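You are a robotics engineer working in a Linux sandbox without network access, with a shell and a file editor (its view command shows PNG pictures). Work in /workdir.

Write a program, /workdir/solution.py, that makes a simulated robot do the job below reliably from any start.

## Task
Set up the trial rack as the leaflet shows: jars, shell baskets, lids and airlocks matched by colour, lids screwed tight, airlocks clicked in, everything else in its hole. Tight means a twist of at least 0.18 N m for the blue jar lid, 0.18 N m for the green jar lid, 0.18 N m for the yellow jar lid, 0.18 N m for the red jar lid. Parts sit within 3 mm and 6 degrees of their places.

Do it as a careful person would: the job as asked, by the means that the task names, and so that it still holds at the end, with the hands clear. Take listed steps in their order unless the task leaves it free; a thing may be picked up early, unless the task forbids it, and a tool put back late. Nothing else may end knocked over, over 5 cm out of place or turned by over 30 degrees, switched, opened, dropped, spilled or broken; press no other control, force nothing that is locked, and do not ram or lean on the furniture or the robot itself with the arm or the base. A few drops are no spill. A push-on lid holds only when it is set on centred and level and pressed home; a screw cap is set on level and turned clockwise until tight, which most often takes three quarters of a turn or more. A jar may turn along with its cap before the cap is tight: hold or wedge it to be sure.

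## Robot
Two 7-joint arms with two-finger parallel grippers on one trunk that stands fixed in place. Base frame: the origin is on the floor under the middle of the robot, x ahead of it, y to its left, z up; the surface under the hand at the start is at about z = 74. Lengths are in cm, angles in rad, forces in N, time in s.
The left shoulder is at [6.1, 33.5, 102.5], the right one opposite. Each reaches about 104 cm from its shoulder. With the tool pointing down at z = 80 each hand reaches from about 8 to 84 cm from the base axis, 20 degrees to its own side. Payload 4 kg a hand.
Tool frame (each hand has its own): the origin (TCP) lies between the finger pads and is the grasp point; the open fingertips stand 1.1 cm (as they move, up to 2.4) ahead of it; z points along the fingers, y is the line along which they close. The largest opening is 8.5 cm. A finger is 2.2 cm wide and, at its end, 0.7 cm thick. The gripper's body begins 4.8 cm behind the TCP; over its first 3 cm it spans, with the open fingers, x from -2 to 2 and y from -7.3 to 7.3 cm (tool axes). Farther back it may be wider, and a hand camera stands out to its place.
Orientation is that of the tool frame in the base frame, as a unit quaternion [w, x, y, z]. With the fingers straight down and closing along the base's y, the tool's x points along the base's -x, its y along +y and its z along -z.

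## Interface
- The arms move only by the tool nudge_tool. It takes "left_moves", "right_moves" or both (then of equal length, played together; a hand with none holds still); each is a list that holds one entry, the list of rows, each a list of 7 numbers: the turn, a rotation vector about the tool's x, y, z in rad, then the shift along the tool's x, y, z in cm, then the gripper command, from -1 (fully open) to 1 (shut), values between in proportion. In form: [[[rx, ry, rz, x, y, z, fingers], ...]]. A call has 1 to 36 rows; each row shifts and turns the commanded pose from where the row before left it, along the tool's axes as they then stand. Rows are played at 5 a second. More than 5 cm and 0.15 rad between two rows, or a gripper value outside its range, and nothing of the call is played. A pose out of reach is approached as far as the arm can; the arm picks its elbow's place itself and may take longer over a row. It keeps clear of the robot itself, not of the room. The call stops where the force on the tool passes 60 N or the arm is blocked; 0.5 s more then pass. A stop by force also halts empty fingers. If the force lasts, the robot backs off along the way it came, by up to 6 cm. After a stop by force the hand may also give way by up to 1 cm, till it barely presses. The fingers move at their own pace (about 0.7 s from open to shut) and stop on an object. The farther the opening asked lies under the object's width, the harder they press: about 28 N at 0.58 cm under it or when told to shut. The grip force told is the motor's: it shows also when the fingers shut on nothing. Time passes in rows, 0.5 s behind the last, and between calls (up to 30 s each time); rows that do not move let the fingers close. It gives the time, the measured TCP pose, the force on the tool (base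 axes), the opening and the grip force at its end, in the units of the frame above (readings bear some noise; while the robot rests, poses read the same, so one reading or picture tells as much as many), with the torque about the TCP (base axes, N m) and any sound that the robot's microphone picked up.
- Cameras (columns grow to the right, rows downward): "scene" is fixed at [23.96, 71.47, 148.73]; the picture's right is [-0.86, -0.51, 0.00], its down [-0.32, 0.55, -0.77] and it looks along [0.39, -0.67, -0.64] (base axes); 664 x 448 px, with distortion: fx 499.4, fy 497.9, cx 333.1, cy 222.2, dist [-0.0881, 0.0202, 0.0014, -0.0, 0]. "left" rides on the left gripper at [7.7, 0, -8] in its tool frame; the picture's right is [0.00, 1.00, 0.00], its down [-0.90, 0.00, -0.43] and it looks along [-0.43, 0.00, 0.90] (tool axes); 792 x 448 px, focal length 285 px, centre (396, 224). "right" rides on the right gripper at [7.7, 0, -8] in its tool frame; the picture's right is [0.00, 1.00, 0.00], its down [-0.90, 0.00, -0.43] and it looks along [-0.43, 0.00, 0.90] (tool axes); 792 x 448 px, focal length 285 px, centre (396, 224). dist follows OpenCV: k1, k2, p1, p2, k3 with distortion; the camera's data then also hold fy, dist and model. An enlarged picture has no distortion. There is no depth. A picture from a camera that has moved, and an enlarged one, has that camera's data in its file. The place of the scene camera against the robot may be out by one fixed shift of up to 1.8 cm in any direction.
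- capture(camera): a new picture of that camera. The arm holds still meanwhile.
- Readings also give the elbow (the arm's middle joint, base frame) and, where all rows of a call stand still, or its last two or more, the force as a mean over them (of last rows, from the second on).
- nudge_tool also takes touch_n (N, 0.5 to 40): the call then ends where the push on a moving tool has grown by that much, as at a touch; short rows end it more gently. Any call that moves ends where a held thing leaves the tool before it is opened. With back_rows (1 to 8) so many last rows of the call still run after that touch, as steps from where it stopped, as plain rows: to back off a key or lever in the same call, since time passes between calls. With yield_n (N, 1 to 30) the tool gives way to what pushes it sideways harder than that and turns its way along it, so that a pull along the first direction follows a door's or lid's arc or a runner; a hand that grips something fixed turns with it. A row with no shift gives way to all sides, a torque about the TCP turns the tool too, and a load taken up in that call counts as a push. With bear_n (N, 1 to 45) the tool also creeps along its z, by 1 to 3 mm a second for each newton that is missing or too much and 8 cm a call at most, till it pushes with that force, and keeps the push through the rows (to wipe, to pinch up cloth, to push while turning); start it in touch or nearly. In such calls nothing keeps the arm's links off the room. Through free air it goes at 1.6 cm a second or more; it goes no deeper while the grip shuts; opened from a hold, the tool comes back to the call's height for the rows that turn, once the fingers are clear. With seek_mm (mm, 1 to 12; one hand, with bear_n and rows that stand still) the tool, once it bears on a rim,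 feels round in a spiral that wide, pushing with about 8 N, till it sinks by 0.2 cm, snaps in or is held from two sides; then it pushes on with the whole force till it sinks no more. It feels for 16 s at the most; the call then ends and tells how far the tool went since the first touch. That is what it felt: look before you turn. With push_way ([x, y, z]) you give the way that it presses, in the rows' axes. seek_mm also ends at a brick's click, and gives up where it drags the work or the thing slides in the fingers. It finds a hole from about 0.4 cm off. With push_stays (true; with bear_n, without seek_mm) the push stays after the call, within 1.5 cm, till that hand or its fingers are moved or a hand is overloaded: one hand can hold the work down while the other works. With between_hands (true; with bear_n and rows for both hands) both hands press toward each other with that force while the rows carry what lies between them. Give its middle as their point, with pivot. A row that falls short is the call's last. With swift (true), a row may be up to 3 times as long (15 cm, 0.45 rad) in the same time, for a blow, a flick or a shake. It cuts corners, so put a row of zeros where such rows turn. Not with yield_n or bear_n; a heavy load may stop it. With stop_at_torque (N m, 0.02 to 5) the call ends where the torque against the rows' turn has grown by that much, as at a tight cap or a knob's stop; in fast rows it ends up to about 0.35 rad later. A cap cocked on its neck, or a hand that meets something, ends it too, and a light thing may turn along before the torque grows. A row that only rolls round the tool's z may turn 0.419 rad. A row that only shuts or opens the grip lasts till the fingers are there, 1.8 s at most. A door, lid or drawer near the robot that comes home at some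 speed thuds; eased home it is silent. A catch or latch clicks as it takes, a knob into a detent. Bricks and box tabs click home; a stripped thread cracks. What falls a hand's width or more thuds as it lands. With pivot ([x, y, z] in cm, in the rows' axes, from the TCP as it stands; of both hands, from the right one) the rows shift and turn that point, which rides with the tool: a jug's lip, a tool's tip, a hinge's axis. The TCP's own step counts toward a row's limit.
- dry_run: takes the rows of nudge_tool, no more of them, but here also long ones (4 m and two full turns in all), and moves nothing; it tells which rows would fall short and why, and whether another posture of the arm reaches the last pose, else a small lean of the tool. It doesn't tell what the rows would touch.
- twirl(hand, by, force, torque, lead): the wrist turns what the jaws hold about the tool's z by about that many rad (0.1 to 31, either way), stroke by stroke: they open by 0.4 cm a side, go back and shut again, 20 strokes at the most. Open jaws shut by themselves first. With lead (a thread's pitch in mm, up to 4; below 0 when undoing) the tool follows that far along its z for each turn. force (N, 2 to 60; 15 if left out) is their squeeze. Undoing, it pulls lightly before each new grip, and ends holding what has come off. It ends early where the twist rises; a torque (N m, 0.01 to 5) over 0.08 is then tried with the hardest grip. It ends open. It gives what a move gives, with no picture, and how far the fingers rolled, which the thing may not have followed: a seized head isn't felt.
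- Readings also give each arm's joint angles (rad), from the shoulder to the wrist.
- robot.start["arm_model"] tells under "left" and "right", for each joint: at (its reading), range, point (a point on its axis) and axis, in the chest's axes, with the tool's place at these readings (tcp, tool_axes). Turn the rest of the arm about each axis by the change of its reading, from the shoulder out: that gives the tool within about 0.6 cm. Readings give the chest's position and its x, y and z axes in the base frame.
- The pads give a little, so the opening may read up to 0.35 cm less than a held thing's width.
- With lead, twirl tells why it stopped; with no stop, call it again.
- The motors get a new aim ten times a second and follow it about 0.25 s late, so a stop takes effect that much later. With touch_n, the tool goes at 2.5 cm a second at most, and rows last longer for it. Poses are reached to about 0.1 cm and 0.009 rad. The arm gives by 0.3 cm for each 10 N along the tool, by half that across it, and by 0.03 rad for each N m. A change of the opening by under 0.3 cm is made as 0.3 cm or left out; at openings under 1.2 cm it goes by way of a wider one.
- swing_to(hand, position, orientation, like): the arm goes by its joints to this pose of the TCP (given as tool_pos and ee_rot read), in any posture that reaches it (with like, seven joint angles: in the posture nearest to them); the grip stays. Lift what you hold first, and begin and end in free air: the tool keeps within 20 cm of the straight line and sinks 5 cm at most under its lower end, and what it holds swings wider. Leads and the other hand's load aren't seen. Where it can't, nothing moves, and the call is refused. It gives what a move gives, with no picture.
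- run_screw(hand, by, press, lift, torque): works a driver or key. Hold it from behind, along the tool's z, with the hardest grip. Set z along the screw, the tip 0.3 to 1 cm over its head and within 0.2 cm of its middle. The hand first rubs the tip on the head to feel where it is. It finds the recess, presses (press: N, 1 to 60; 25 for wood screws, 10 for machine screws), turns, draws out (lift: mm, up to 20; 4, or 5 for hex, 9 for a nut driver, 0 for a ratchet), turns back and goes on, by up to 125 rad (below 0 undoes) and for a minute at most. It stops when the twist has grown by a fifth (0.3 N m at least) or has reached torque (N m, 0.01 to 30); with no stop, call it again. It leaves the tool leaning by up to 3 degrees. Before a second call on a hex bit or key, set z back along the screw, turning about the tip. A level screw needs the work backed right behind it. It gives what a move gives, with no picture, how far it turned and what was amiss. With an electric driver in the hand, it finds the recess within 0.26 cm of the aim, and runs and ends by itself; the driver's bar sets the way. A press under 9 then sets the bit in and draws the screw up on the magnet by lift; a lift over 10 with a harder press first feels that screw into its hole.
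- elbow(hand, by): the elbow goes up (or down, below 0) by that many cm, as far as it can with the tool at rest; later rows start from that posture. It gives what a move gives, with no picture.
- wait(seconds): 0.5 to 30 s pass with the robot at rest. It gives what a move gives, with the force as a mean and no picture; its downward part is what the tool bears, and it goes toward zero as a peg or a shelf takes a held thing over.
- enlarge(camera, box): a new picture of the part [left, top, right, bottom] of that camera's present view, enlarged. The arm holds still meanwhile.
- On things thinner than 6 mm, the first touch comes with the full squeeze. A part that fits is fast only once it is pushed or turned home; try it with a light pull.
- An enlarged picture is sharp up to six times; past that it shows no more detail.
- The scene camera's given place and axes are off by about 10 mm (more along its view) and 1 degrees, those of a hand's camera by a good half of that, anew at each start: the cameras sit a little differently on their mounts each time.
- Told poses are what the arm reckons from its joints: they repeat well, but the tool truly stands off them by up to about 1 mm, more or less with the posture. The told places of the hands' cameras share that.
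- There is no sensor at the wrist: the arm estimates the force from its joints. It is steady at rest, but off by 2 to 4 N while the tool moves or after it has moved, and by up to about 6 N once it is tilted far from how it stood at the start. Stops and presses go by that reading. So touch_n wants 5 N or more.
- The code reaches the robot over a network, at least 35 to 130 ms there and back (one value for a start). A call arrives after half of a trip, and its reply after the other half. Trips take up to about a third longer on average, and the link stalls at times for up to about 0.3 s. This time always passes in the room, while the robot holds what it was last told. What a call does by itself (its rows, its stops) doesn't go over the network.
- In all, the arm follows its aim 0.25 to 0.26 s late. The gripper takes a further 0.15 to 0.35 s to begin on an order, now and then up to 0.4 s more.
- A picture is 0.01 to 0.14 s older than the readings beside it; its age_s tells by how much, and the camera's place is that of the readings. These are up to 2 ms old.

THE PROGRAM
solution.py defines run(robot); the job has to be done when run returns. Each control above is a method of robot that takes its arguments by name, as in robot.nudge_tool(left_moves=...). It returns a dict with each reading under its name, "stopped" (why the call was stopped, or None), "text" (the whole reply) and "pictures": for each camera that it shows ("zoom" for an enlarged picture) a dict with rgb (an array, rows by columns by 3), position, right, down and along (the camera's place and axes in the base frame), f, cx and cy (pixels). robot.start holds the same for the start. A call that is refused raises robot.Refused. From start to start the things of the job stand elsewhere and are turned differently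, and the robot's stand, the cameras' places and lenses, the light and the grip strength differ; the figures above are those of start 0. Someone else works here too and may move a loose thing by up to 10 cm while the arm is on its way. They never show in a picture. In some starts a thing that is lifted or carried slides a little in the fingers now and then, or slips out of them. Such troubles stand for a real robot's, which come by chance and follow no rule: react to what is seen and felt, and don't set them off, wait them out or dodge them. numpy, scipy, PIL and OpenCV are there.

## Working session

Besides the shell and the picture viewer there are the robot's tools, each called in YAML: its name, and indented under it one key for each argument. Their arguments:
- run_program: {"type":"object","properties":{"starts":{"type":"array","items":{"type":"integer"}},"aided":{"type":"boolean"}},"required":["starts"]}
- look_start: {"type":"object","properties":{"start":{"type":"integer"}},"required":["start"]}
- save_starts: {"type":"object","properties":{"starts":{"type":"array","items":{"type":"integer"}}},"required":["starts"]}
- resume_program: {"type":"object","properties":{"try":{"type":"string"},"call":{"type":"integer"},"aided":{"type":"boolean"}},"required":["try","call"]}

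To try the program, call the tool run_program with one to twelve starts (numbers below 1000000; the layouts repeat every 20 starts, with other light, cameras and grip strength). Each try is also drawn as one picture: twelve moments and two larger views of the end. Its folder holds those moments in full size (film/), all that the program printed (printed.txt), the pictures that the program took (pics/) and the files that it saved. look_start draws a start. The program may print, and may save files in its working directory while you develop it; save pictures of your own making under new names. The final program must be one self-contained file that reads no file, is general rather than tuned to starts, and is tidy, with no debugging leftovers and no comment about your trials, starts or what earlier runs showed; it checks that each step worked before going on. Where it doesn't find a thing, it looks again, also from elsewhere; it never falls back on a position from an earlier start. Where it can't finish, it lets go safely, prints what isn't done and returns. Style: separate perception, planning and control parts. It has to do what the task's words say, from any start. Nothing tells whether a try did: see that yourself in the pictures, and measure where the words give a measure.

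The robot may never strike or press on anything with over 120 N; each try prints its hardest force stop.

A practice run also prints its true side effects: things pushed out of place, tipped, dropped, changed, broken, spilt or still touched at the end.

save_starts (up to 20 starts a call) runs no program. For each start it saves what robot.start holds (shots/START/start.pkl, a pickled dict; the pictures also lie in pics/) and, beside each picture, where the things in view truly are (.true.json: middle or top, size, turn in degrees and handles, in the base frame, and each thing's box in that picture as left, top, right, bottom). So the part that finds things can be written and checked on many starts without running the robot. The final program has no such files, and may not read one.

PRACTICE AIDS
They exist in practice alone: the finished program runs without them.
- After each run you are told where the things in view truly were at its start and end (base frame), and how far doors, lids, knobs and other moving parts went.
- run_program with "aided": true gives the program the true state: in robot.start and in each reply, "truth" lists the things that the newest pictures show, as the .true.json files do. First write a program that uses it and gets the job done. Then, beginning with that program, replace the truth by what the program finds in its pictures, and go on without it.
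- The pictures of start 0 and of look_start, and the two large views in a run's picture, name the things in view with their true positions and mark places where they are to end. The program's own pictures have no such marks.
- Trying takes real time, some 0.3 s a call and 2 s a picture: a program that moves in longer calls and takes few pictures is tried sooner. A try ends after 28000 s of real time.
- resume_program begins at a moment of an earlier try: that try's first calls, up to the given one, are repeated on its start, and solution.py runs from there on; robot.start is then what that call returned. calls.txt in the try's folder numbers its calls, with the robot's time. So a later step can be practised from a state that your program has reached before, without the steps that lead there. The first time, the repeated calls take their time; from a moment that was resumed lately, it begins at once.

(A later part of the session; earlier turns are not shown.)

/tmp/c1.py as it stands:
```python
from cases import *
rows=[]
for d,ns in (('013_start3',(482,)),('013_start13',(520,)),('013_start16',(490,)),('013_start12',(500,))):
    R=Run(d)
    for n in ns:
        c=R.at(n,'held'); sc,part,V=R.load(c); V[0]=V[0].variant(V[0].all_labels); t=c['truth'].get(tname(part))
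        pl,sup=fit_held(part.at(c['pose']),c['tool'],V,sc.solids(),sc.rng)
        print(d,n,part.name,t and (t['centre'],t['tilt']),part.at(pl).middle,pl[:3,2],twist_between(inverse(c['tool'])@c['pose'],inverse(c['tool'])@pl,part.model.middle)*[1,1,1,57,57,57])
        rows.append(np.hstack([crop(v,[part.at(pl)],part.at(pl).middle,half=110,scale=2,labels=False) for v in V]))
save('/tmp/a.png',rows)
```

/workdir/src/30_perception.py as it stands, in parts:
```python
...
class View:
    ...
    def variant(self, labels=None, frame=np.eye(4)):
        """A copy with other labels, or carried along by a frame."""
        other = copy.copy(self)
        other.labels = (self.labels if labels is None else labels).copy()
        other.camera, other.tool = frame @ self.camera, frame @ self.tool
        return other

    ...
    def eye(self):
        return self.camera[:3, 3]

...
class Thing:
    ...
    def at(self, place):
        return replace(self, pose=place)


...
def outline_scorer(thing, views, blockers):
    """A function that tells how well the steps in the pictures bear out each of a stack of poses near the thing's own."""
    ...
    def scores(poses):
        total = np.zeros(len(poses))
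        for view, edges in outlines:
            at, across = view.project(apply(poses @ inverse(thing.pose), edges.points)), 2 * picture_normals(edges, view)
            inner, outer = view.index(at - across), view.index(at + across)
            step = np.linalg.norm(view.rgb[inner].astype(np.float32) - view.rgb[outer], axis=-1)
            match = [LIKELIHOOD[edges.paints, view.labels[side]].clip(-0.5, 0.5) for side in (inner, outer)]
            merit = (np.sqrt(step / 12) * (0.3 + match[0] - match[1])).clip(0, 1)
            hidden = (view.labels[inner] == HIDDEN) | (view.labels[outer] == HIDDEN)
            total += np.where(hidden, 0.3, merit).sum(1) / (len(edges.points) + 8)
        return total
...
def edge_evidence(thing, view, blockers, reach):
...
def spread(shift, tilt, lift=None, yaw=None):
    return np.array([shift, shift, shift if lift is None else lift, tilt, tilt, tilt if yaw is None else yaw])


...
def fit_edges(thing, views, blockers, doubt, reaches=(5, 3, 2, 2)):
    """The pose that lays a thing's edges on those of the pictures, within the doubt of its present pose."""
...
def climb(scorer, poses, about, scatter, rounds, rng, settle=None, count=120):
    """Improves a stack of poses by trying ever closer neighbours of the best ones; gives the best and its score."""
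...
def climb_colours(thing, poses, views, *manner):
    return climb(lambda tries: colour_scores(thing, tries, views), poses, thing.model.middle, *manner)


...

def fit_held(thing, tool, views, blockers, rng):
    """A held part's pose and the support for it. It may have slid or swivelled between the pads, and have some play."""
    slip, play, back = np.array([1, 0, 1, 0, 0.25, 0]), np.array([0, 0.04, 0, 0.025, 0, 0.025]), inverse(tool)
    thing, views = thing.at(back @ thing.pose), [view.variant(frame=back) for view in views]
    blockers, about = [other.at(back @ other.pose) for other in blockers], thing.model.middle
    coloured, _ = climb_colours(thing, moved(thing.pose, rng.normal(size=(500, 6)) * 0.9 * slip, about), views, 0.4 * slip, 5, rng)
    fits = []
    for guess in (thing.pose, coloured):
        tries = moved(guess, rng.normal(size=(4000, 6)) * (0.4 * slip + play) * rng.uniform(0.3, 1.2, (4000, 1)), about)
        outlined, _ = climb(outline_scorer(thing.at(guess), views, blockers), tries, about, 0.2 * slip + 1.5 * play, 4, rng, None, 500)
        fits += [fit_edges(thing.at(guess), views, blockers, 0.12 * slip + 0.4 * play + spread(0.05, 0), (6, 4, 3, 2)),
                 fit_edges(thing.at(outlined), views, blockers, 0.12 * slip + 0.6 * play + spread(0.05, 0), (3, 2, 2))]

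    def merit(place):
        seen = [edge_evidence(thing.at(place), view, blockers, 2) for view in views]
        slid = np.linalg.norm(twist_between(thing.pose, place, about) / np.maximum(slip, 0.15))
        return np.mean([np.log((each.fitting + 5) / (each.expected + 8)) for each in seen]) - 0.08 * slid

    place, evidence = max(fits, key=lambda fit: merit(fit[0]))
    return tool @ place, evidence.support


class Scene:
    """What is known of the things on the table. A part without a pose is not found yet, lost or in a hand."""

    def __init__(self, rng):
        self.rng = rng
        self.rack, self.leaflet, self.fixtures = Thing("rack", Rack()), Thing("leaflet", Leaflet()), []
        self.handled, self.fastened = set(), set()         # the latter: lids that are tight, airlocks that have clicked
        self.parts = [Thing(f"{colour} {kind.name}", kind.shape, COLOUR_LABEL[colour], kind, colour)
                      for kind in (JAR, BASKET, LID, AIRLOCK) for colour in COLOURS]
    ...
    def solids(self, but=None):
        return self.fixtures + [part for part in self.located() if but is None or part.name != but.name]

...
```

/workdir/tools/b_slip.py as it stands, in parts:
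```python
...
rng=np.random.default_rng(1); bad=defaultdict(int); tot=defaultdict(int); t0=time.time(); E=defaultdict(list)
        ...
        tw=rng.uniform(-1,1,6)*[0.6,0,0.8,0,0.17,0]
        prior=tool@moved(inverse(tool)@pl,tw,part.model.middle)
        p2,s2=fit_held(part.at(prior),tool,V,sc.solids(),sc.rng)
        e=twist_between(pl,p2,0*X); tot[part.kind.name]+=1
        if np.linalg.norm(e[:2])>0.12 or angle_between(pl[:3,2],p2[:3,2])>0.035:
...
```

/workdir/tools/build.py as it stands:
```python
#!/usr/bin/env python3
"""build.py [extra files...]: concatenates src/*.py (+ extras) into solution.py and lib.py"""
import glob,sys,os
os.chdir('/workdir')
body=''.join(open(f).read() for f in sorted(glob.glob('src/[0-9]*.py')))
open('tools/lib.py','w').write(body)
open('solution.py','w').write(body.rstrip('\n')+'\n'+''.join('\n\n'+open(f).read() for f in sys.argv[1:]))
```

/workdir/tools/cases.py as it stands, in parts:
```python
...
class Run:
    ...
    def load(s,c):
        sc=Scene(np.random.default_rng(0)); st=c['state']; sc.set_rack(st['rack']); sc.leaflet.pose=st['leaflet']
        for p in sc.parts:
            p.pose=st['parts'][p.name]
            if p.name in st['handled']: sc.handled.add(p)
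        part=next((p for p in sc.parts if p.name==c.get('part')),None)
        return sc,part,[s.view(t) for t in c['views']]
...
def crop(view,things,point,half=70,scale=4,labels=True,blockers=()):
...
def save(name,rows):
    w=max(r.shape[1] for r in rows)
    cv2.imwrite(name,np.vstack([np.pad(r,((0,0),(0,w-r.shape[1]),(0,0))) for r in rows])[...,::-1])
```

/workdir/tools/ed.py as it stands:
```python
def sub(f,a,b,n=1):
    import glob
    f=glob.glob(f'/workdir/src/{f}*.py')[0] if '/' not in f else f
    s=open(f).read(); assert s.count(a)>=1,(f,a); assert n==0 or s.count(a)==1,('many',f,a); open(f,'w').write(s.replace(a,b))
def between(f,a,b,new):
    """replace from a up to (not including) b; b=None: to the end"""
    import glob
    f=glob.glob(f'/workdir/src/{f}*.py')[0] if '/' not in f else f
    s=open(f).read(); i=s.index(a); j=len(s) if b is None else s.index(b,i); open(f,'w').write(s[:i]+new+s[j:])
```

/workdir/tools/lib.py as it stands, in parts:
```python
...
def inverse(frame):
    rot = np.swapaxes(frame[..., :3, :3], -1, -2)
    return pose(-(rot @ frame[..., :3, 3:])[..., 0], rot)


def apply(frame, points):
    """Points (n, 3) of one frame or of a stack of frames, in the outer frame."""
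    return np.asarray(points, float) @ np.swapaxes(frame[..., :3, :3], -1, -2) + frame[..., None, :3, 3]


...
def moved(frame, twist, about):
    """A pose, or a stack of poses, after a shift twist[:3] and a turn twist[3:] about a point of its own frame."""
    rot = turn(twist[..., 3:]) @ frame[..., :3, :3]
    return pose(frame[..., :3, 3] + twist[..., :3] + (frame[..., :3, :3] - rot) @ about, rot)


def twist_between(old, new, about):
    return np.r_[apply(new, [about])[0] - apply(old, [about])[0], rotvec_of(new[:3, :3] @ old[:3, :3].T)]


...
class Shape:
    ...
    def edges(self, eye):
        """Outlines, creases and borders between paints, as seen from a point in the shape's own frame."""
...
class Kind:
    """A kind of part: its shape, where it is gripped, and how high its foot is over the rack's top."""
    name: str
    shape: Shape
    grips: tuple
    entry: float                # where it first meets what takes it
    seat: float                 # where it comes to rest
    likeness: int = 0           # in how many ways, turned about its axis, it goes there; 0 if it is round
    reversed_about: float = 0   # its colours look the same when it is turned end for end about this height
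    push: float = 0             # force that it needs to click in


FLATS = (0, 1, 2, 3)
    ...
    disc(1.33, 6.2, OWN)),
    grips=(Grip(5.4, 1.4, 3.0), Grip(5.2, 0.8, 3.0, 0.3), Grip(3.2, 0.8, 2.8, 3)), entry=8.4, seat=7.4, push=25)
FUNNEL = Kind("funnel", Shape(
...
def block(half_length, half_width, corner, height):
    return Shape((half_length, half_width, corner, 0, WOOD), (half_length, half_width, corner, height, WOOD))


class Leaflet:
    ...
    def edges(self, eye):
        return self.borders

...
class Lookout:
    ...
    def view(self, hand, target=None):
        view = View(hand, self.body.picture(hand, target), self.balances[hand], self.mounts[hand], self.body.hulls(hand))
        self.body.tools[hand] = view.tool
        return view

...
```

View /tmp/a.png

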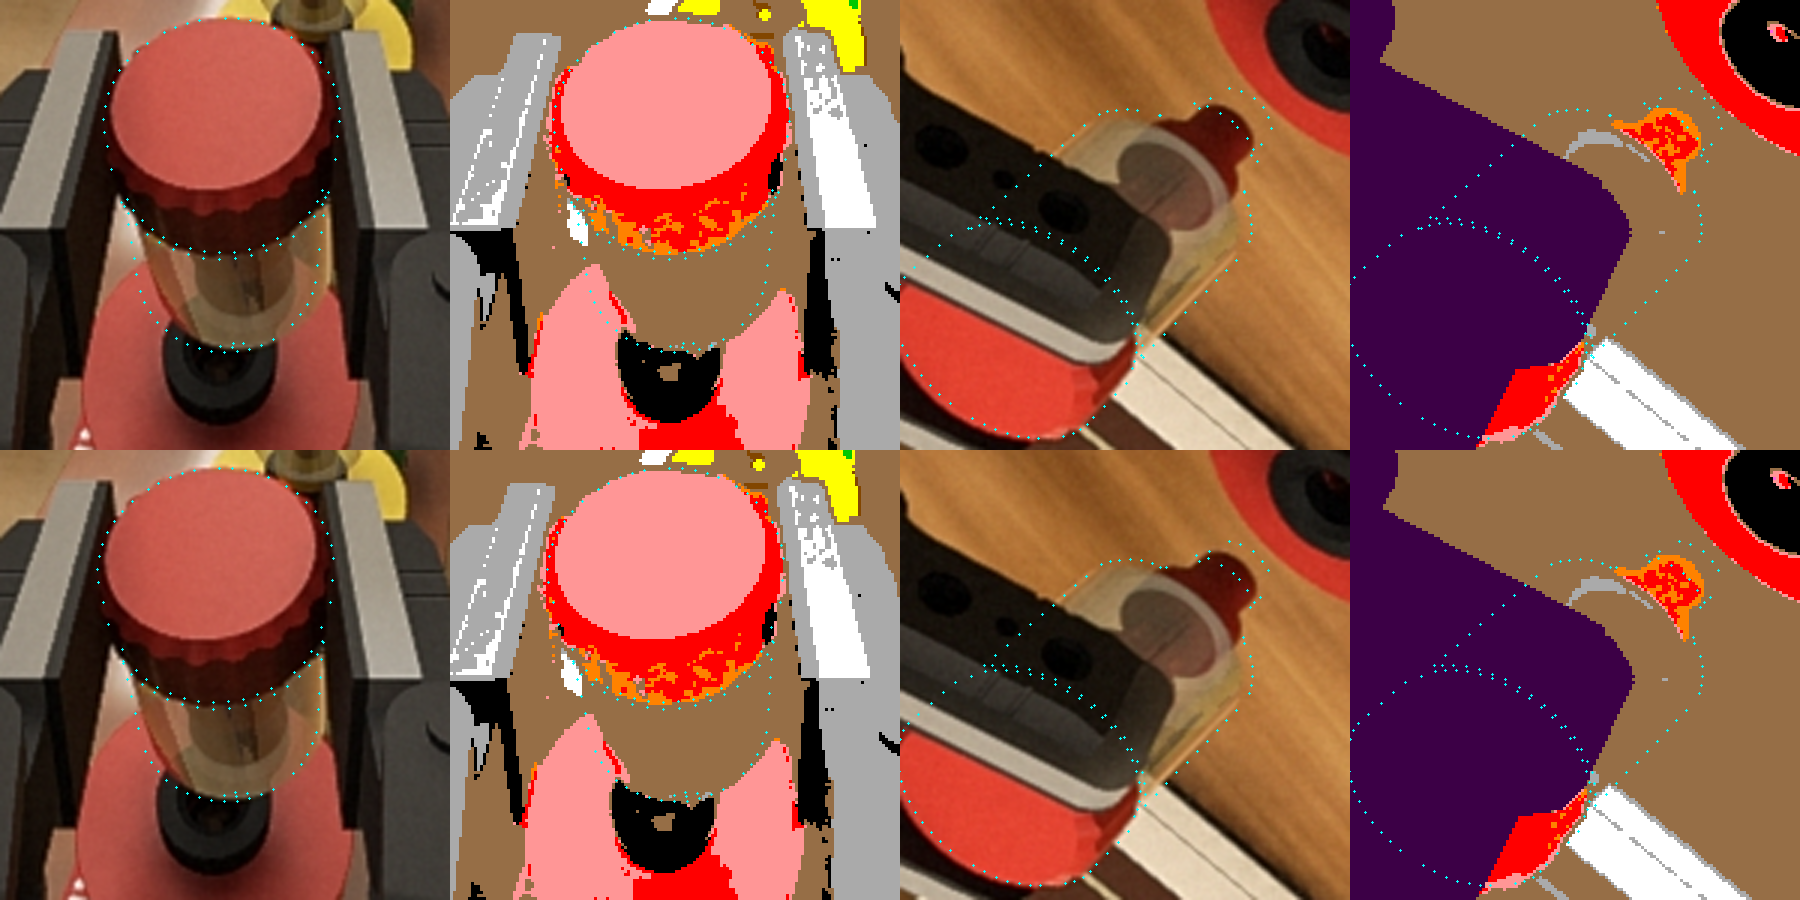

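```bash
cd /workdir; cat > /tmp/e.py <<'EOF'
from ed import *
between('30','def fit_held(','class Scene:','''def fit_held(thing, tool, views, blockers, rng):
    """A held part's pose and the support for it. It may have slid or swivelled between the pads, and sit a little askew."""
    slip, play, back = np.array([1, 0, 1, 0, 0.25, 0]), np.array([0, 0.03, 0, 0.035, 0, 0.035]), inverse(tool)
    thing, views = thing.at(back @ thing.pose), [view.variant(frame=back) for view in views]
    blockers, pivot = [other.at(back @ other.pose) for other in blockers], inverse(thing.pose)[2, 3] * Z
    link = np.block([[np.eye(3), np.cross(np.eye(3), thing.middle - apply(thing.pose, [pivot])[0]).T], [np.zeros((3, 3)), np.eye(3)]])
    doubt = link * (0.12 * slip + 0.5 * play + spread(0.04, 0)) ** 2 @ link.T
    coloured, _ = climb_colours(thing, moved(thing.pose, rng.normal(size=(500, 6)) * 0.9 * slip, pivot), views, 0.4 * slip, 5, rng)
    fits = []
    for guess in (thing.pose, coloured):
        tries = moved(guess, rng.normal(size=(4000, 6)) * (0.4 * slip + play) * rng.uniform(0.3, 1.2, (4000, 1)), pivot)
        outlined, _ = climb(outline_scorer(thing.at(guess), views, blockers), tries, pivot, 0.2 * slip + 1.5 * play, 4, rng, None, 500)
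        fits += [fit_edges(thing.at(guess), views, blockers, doubt, (6, 4, 3, 2)),
                 fit_edges(thing.at(outlined), views, blockers, doubt, (3, 2, 2))]

    def merit(place):
        seen = [edge_evidence(thing.at(place), view, blockers, 2) for view in views]
        slid = np.linalg.norm(twist_between(thing.pose, place, pivot) / np.maximum(slip, 0.15))
        return np.mean([np.log((each.fitting + 5) / (each.expected + 8)) for each in seen]) - 0.08 * slid

    place, evidence = max(fits, key=lambda fit: merit(fit[0]))
    return tool @ place, evidence.support


''')
EOF
tools/py /tmp/e.py; python3 tools/build.py; sed -i 's/twist_between(pl,p2,0\*X)/twist_between(pl,p2,0*X)/; s/prior=tool@moved(inverse(tool)@pl,tw,part.model.middle)/prior=tool@moved(inverse(tool)@c["pose"],tw,(inverse(c["pose"])@tool)[2,3]*Z)/' tools/b_slip.py; tools/py /tmp/c1.py;(tools/py tools/b_slip.py 013_start1 013_start3 013_start7 > /tmp/o1 &  tools/py tools/b_slip.py 013_start12 013_start13 013_start16 > /tmp/o2; wait); cat /tmp/o1 /tmp/o2
```

```text
013_start3 482 yellow airlock None [62.09 -4.16 91.53] [-0.01  0.03  1.  ] [ 0.11  0.03  0.01 -0.39 -1.66 -0.  ]
013_start13 520 red airlock None [57.5  -7.94 91.31] [-0.09 -0.02  1.  ] [-0.17  0.21 -0.2  -4.01  0.13 -4.21]
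013_start16 490 green airlock ([52.1, -5.7, 91.3], 0) [52.19 -5.64 91.29] [-0.02  0.01  1.  ] [ 0.14 -0.03  0.09  1.04  0.7   3.46]
013_start12 500 marker ([49.3, -2.5, 83.3], 3) [49.28 -2.48 83.36] [0.05 0.   1.  ] [ 0.18  0.02 -0.43  0.08  2.6  -0.34]
TRUTH 013_start1 361 yellow jar [0.04 0.06 0.07 1.73 0.82]
TRUTH 013_start1 366 yellow jar [ 0.09  0.17 -0.11 -0.5   0.85]
TRUTH 013_start1 403 yellow basket [ 0.07 -0.26  0.06  2.84  0.65]
  SLIP 013_start1 403 yellow basket [ 0.02 -0.    0.2   0.    0.04  0.  ] -> [-0.03  0.21 -0.01  1.31  0.29  1.57] 0.65 0.57
  SLIP 013_start1 420 red basket [-0.55  0.   -0.07 -0.    0.05  0.  ] -> [-0.09 -0.14 -0.03 -0.81  0.72 -2.53] 0.72 0.75
TRUTH 013_start3 348 yellow basket [0.04 0.15 0.07 1.62 0.75]
  SLIP 013_start3 348 yellow basket [ 0.01  0.   -0.33  0.    0.01 -0.  ] -> [ 0.01 -0.37 -0.02 -2.76 -0.12 -2.01] 0.75 0.77
  SLIP 013_start3 482 yellow airlock [ 0.3  -0.   -0.47  0.   -0.16 -0.  ] -> [-0.3   0.39  0.04  3.4   2.97 -0.52] 0.70 0.73
  SLIP 013_start3 750 cup [-0.56 -0.    0.28  0.   -0.12  0.  ] -> [-0.05 -0.02 -0.07 -0.13  3.6   1.17] 0.83 0.73
  SLIP 013_start7 562 yellow airlock [ 0.56 -0.    0.54 -0.   -0.04  0.  ] -> [-0.11 -0.18  0.13 -1.38  1.09 -3.73] 0.66 0.68
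{'jar': (0, 11), 'basket': (3, 10), 'lid': (0, 10), 'airlock': (2, 9), 'funnel': (0, 3), 'bottle': (0, 3), 'marker': (0, 8), 'cup': (1, 3)} 94.74581050872803
jar 11 mean [0.03 0.02 0.02 0.17 0.91] std [0.04 0.08 0.05 0.62 0.04]
basket 10 mean [ 0.02  0.   -0.    0.52  0.8 ] std [0.05 0.11 0.08 0.98 0.09]
lid 4 mean [ 0.04 -0.   -0.02  0.    0.83] std [0.05 0.04 0.03 0.6  0.03]
airlock 4 mean [0.01 0.02 0.02 0.02 0.77] std [0.04 0.05 0.03 0.61 0.02]
funnel 3 mean [-0.    0.07 -0.03  0.52  0.87] std [0.04 0.01 0.02 0.51 0.02]
bottle 3 mean [-0.02  0.04  0.02  0.41  0.81] std [0.01 0.02 0.02 0.15 0.04]
marker 8 mean [0.03 0.   0.04 0.3  0.89] std [0.04 0.04 0.06 0.41 0.03]
cup 3 mean [-0.03  0.01 -0.    0.4   0.78] std [0.04 0.04 0.06 0.25 0.05]
TRUTH 013_start12 171 red basket [-0.01  0.04  0.12  1.85  0.82]
TRUTH 013_start12 457 bottle [-0.17  0.05  0.11  0.49  0.82]
TRUTH 013_start13 123 green jar [0.16 0.02 0.06 0.28 0.92]
TRUTH 013_start13 362 green basket [ 0.15 -0.04  0.01  0.43  0.77]
TRUTH 013_start13 687 marker [ 0.17 -0.03 -0.    1.01  0.87]
TRUTH 013_start13 692 marker [ 0.14 -0.03 -0.02  0.96  0.83]
TRUTH 013_start13 695 marker [ 0.2   0.02 -0.05 -0.11  0.84]
{'jar': (0, 12), 'basket': (0, 10), 'lid': (0, 11), 'airlock': (0, 10), 'funnel': (0, 3), 'bottle': (0, 3), 'marker': (0, 13), 'cup': (0, 3)} 107.00271534919739
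jar 11 mean [0.03 0.03 0.05 0.17 0.91] std [0.09 0.04 0.03 0.36 0.02]
basket 10 mean [0.04 0.03 0.04 0.31 0.86] std [0.07 0.04 0.04 0.74 0.04]
lid 4 mean [ 0.03  0.05 -0.01  0.28  0.77] std [0.06 0.04 0.03 0.57 0.07]
airlock 4 mean [0.01 0.03 0.04 0.33 0.78] std [0.08 0.05 0.04 0.61 0.06]
funnel 3 mean [ 0.    0.06 -0.02 -0.16  0.88] std [0.1  0.   0.02 0.27 0.02]
bottle 3 mean [-0.    0.03  0.06  0.21  0.75] std [0.12 0.02 0.07 0.24 0.06]
marker 13 mean [0.04 0.04 0.03 0.24 0.83] std [0.09 0.05 0.04 0.5  0.05]
cup 3 mean [0.   0.04 0.04 0.5  0.83] std [0.08 0.04 0.03 0.39 0.03]
```

View /tmp/a.png

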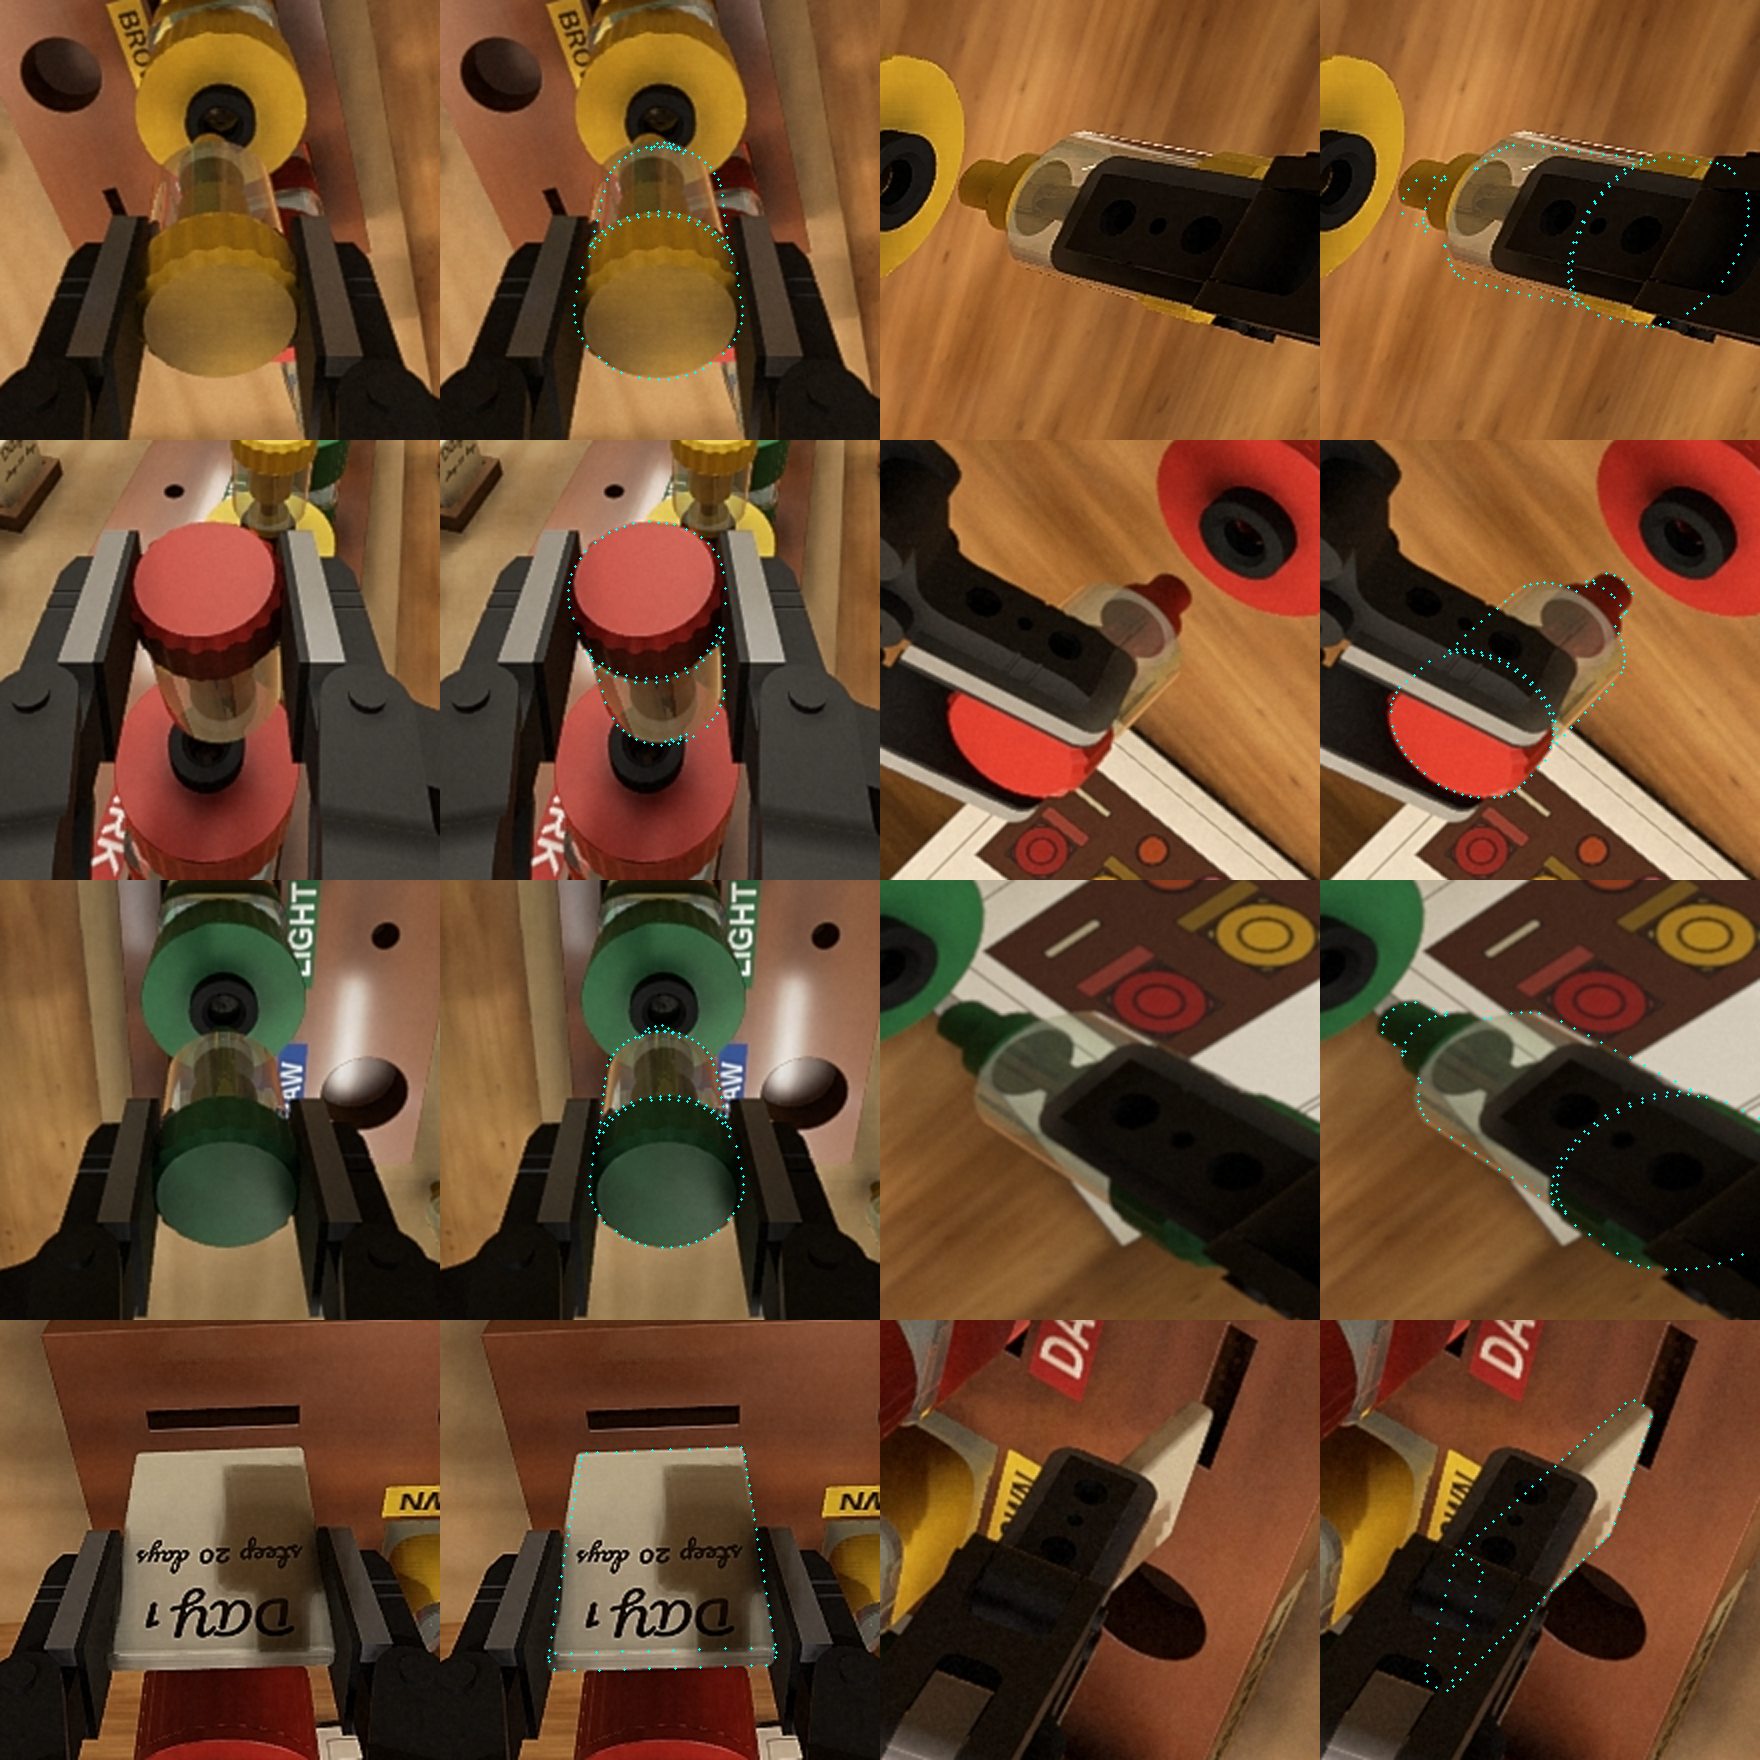

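```bash
cd /workdir; cat > /tmp/c2.py <<'EOF'
from cases import *
rows=[]
R=Run('013_start3'); c=R.at(482,'held'); sc,part,V=R.load(c); V[0]=V[0].variant(V[0].all_labels)
tool=c['tool']; rng=sc.rng; thing=part.at(c['pose']); views=V; blockers=sc.solids()
slip, play, back = np.array([1, 0, 1, 0, 0.25, 0]), np.array([0, 0.03, 0, 0.04, 0, 0.04]), inverse(tool)
thing, views = thing.at(back @ thing.pose), [view.variant(frame=back) for view in views]
blockers, pivot = [other.at(back @ other.pose) for other in blockers], inverse(thing.pose)[2, 3] * Z
link = np.block([[np.eye(3), np.cross(np.eye(3), thing.middle - apply(thing.pose, [pivot])[0]).T], [np.zeros((3, 3)), np.eye(3)]])
doubt = link * (0.12 * slip + 0.5 * play + spread(0.04, 0)) ** 2 @ link.T
sco=outline_scorer(thing,views,blockers)
out=[]
for k in range(8):
    guess=thing.pose
    tries = moved(guess, rng.normal(size=(4000, 6)) * (0.4 * slip + play) * rng.uniform(0.3, 1.2, (4000, 1)), pivot)
    outlined, s = climb(sco, tries, pivot, 0.2 * slip + 1.5 * play, 4+k//4*3, rng, None, 500)
    p,_=fit_edges(thing.at(outlined), views, blockers, doubt, (3, 2, 2))
    for place in (outlined,p):
        ev=[edge_evidence(thing.at(place), view, blockers, 2) for view in views]
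        print('  ',twist_between(thing.pose,place,pivot)*[1,1,1,57,57,57],[(int(e.fitting),int(e.expected)) for e in ev],sco(place[None]),[outline_scorer(thing.at(place),[v],blockers)(place[None])[0].round(2) for v in views])
    out.append((sco(p[None])[0],p))
out.sort(key=lambda o:-o[0])
for _,p in (out[0],out[-1]): rows.append(np.hstack([crop(v,[thing.at(p)],thing.at(p).middle,half=75,scale=3,labels=True)[:,450:] for v in views]))
save('/tmp/a.png',rows)
EOF
tools/py /tmp/c2.py
```

```text
   [ 0.24  0.   -0.    2.13  1.13 -2.18] [(34, 65), (12, 22)] [1.3] [np.float64(0.69), np.float64(0.58)]
   [ 0.22  0.02 -0.02  2.9   1.02 -2.19] [(49, 64), (15, 21)] [1.2] [np.float64(0.68), np.float64(0.56)]
   [ 0.25  0.04 -0.04  3.49  1.45 -5.48] [(50, 64), (10, 22)] [1.32] [np.float64(0.73), np.float64(0.58)]
   [ 0.22  0.04 -0.04  3.42  1.12 -5.47] [(53, 64), (14, 22)] [1.24] [np.float64(0.67), np.float64(0.6)]
   [ 0.21  0.04 -0.03  3.01  1.49  2.33] [(54, 65), (14, 23)] [1.27] [np.float64(0.73), np.float64(0.61)]
   [ 0.21  0.04 -0.03  3.46  0.9   2.33] [(53, 65), (15, 22)] [1.22] [np.float64(0.67), np.float64(0.6)]
   [ 0.21  0.01 -0.02  2.96  1.6   0.19] [(45, 67), (13, 23)] [1.28] [np.float64(0.73), np.float64(0.6)]
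   [ 0.21  0.02 -0.03  3.11  1.    0.18] [(50, 66), (18, 23)] [1.19] [np.float64(0.68), np.float64(0.59)]
   [ 0.22  0.02 -0.02  2.97  1.73 -5.34] [(50, 64), (11, 22)] [1.33] [np.float64(0.75), np.float64(0.57)]
   [ 0.21  0.03 -0.04  3.24  1.17 -5.35] [(49, 64), (14, 22)] [1.22] [np.float64(0.68), np.float64(0.57)]
   [ 0.26 -0.   -0.02  2.24  0.91 -0.71] [(31, 64), (14, 23)] [1.31] [np.float64(0.73), np.float64(0.56)]
   [ 0.22  0.02 -0.02  3.04  0.95 -0.72] [(49, 65), (18, 23)] [1.2] [np.float64(0.69), np.float64(0.58)]
   [ 0.27 -0.   -0.03  2.34  0.89 -2.06] [(33, 64), (14, 22)] [1.32] [np.float64(0.7), np.float64(0.62)]
   [ 0.22  0.01 -0.02  2.99  0.91 -2.07] [(49, 64), (18, 23)] [1.21] [np.float64(0.67), np.float64(0.57)]
   [ 0.2  -0.    0.    2.13  1.42 -0.72] [(49, 66), (15, 22)] [1.32] [np.float64(0.69), np.float64(0.58)]
   [ 0.21  0.01 -0.02  2.85  1.02 -0.73] [(50, 65), (16, 23)] [1.24] [np.float64(0.7), np.float64(0.57)]
```

View /tmp/a.png

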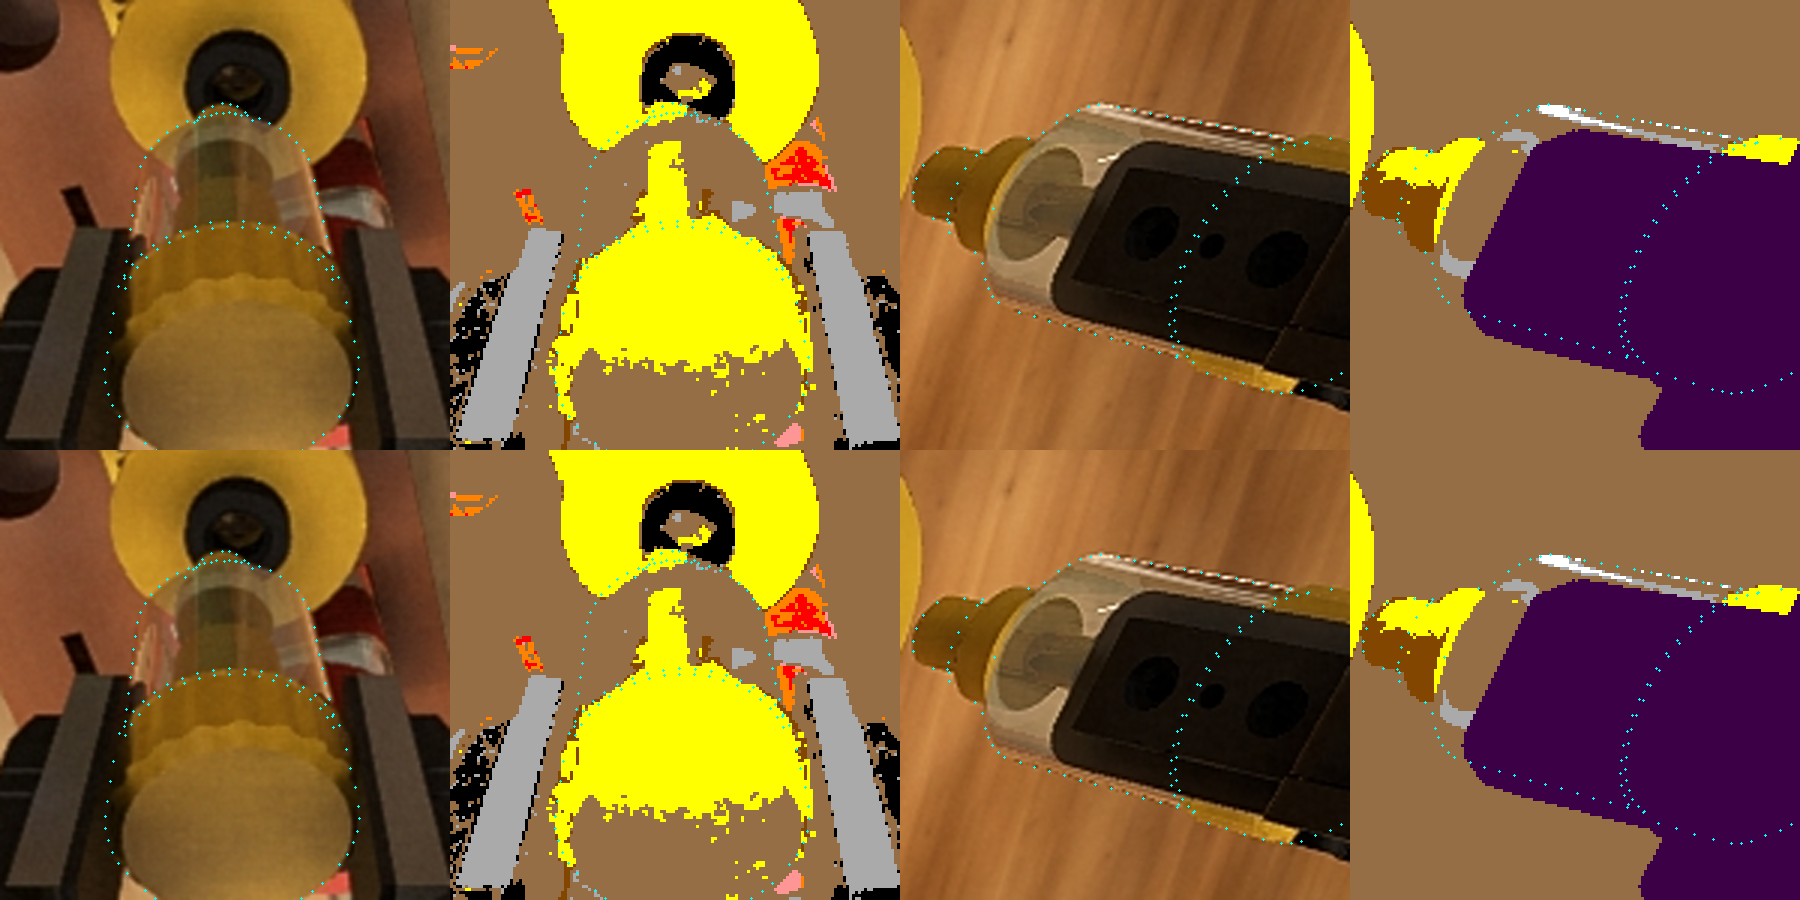

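```bash
cd /workdir; cat > /tmp/e.py <<'EOF'
from ed import *
sub('30','total += np.where(hidden, 0.3, merit).sum(1) / (len(edges.points) + 8)','total += (np.where(hidden, 0.3, merit).sum(1) + 4) / (len(edges.points) + 8)')
sub('30','''    slip, play, back = np.array([1, 0, 1, 0, 0.25, 0]), np.array([0, 0.03, 0, 0.035, 0, 0.035]), inverse(tool)
''','''    slip, play, back = np.array([1, 0, 1, 0, 0.25, 0]), np.array([0, 0.03, 0, thing.kind.askew, 0, thing.kind.askew]), inverse(tool)
''')
between('30','    def merit(place):\n        seen','    place, evidence = max(fits','''    def merit(place):
        ends = [0 * Z, thing.model.height * Z]
        slid = np.linalg.norm(apply(place, ends) - apply(thing.pose, ends), axis=1).max()
        return outline_scorer(thing.at(place), views, blockers)(place[None])[0] - 0.08 * slid

''')
sub('30','+ spread(0.04, 0)) ** 2','+ spread(0.05, 0.004)) ** 2')
sub('20','''    push: float = 0             # force that it needs to click in
''','''    push: float = 0             # force that it needs to click in
    askew: float = 0.01         # by what angle it may lean towards a pad when it is gripped
''')
sub('20','entry=8.4, seat=7.4, push=25)','entry=8.4, seat=7.4, push=25,\n    askew=0.04)')
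EOF
tools/py /tmp/e.py; python3 tools/build.py; tools/py /tmp/c1.py;(tools/py tools/b_slip.py 013_start1 013_start3 013_start7 > /tmp/o1 &  tools/py tools/b_slip.py 013_start12 013_start13 013_start16 > /tmp/o2; wait); cat /tmp/o1 /tmp/o2
```

```text
013_start3 482 yellow airlock None [61.96 -3.96 91.57] [ 0.04 -0.03  1.  ] [ 0.27 -0.15 -0.03  3.03  0.96 -0.77]
013_start13 520 red airlock None [57.51 -7.95 91.32] [-0.08 -0.02  1.  ] [-0.17  0.22 -0.21 -6.3   0.19 -3.43]
013_start16 490 green airlock ([52.1, -5.7, 91.3], 0) [52.19 -5.65 91.3 ] [-0.03  0.01  1.  ] [ 0.15 -0.04  0.08  1.66  0.69  1.48]
013_start12 500 marker ([49.3, -2.5, 83.3], 3) [49.26 -2.5  83.38] [0.05 0.   1.  ] [ 0.2   0.   -0.46  0.18  2.41 -0.27]
TRUTH 013_start1 366 yellow jar [ 0.09  0.18 -0.11 -0.67  0.85]
TRUTH 013_start1 403 yellow basket [ 0.08 -0.19  0.05  1.97  0.61]
  SLIP 013_start1 403 yellow basket [ 0.02 -0.    0.2   0.    0.04  0.  ] -> [-0.1   0.16 -0.02  0.85  0.75  1.3 ] 0.61 0.65
  SLIP 013_start1 420 red basket [-0.55  0.   -0.07 -0.    0.05  0.  ] -> [-0.12 -0.14 -0.04 -1.12  1.09  0.93] 0.68 0.68
TRUTH 013_start1 521 green airlock [0.05 0.07 0.05 1.77 0.69]
TRUTH 013_start1 627 marker [ 0.17  0.09 -0.03 -0.53  0.81]
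TRUTH 013_start1 646 cup [ 0.1   0.13 -0.06  3.86  0.77]
TRUTH 013_start3 348 yellow basket [0.11 0.09 0.11 1.61 0.76]
  SLIP 013_start3 348 yellow basket [ 0.01  0.   -0.33  0.    0.01 -0.  ] -> [-0.12  0.03 -0.02  0.31  0.9   0.41] 0.76 0.73
TRUTH 013_start3 464 green airlock [0.09 0.02 0.04 1.62 0.68]
TRUTH 013_start3 750 cup [ 0.05 -0.04 -0.13  1.05  0.61]
  SLIP 013_start7 544 green airlock [-0.27  0.    0.09 -0.   -0.03  0.  ] -> [ 0.11  0.09 -0.08  1.05 -1.54 -0.74] 0.76 0.75
{'jar': (0, 11), 'basket': (3, 10), 'lid': (0, 10), 'airlock': (1, 9), 'funnel': (0, 3), 'bottle': (0, 3), 'marker': (0, 8), 'cup': (0, 3)} 89.3974940776825
jar 11 mean [0.02 0.02 0.03 0.16 0.9 ] std [0.04 0.08 0.05 0.61 0.04]
basket 10 mean [0.05 0.01 0.01 0.28 0.76] std [0.04 0.09 0.07 0.8  0.08]
lid 4 mean [ 0.02 -0.01 -0.03 -0.14  0.79] std [0.05 0.04 0.03 0.72 0.02]
airlock 4 mean [0.02 0.02 0.02 0.54 0.73] std [0.06 0.05 0.03 1.16 0.05]
funnel 3 mean [-0.    0.07 -0.04  0.09  0.83] std [0.03 0.02 0.02 0.44 0.01]
bottle 3 mean [-0.02  0.04  0.02  0.44  0.8 ] std [0.02 0.02 0.02 0.1  0.04]
marker 8 mean [0.04 0.01 0.03 0.25 0.86] std [0.05 0.04 0.06 0.4  0.06]
cup 3 mean [ 0.02  0.02 -0.09  1.77  0.7 ] std [0.08 0.08 0.03 1.5  0.06]
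TRUTH 013_start12 378 funnel [-0.14  0.08 -0.   -0.42  0.92]
TRUTH 013_start12 457 bottle [-0.17  0.04  0.1   0.62  0.82]
TRUTH 013_start13 47 blue jar [ 0.16  0.03 -0.05  0.52  0.86]
TRUTH 013_start13 123 green jar [0.16 0.02 0.07 0.28 0.93]
TRUTH 013_start13 362 green basket [ 0.15 -0.06  0.02  0.39  0.82]
TRUTH 013_start13 687 marker [ 0.17 -0.04  0.    1.06  0.85]
TRUTH 013_start13 695 marker [ 0.18 -0.01  0.01  0.23  0.83]
  SLIP 013_start16 389 red basket [-0.52 -0.   -0.46 -0.    0.16 -0.  ] -> [ 0.04 -0.18 -0.01 -1.66 -0.35  0.8 ] 0.84 0.73
TRUTH 013_start16 490 green airlock [0.09 0.05 0.   1.82 0.66]
{'jar': (0, 12), 'basket': (1, 10), 'lid': (0, 11), 'airlock': (0, 10), 'funnel': (0, 3), 'bottle': (0, 3), 'marker': (0, 13), 'cup': (0, 3)} 100.50000548362732
jar 11 mean [0.03 0.03 0.04 0.14 0.91] std [0.1  0.05 0.04 0.33 0.03]
basket 10 mean [0.02 0.03 0.04 0.22 0.85] std [0.08 0.05 0.04 0.63 0.05]
lid 4 mean [ 0.04  0.05 -0.02  0.07  0.76] std [0.05 0.04 0.03 0.59 0.05]
airlock 4 mean [0.01 0.02 0.04 0.49 0.77] std [0.09 0.05 0.03 0.84 0.08]
funnel 3 mean [ 0.    0.07 -0.02 -0.08  0.87] std [0.1  0.01 0.02 0.25 0.04]
bottle 3 mean [-0.    0.01  0.03  0.31  0.73] std [0.12 0.03 0.08 0.38 0.07]
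marker 13 mean [0.03 0.03 0.03 0.18 0.83] std [0.09 0.06 0.03 0.46 0.04]
cup 3 mean [ 0.03  0.06 -0.03  0.79  0.79] std [0.09 0.06 0.08 0.25 0.06]
```

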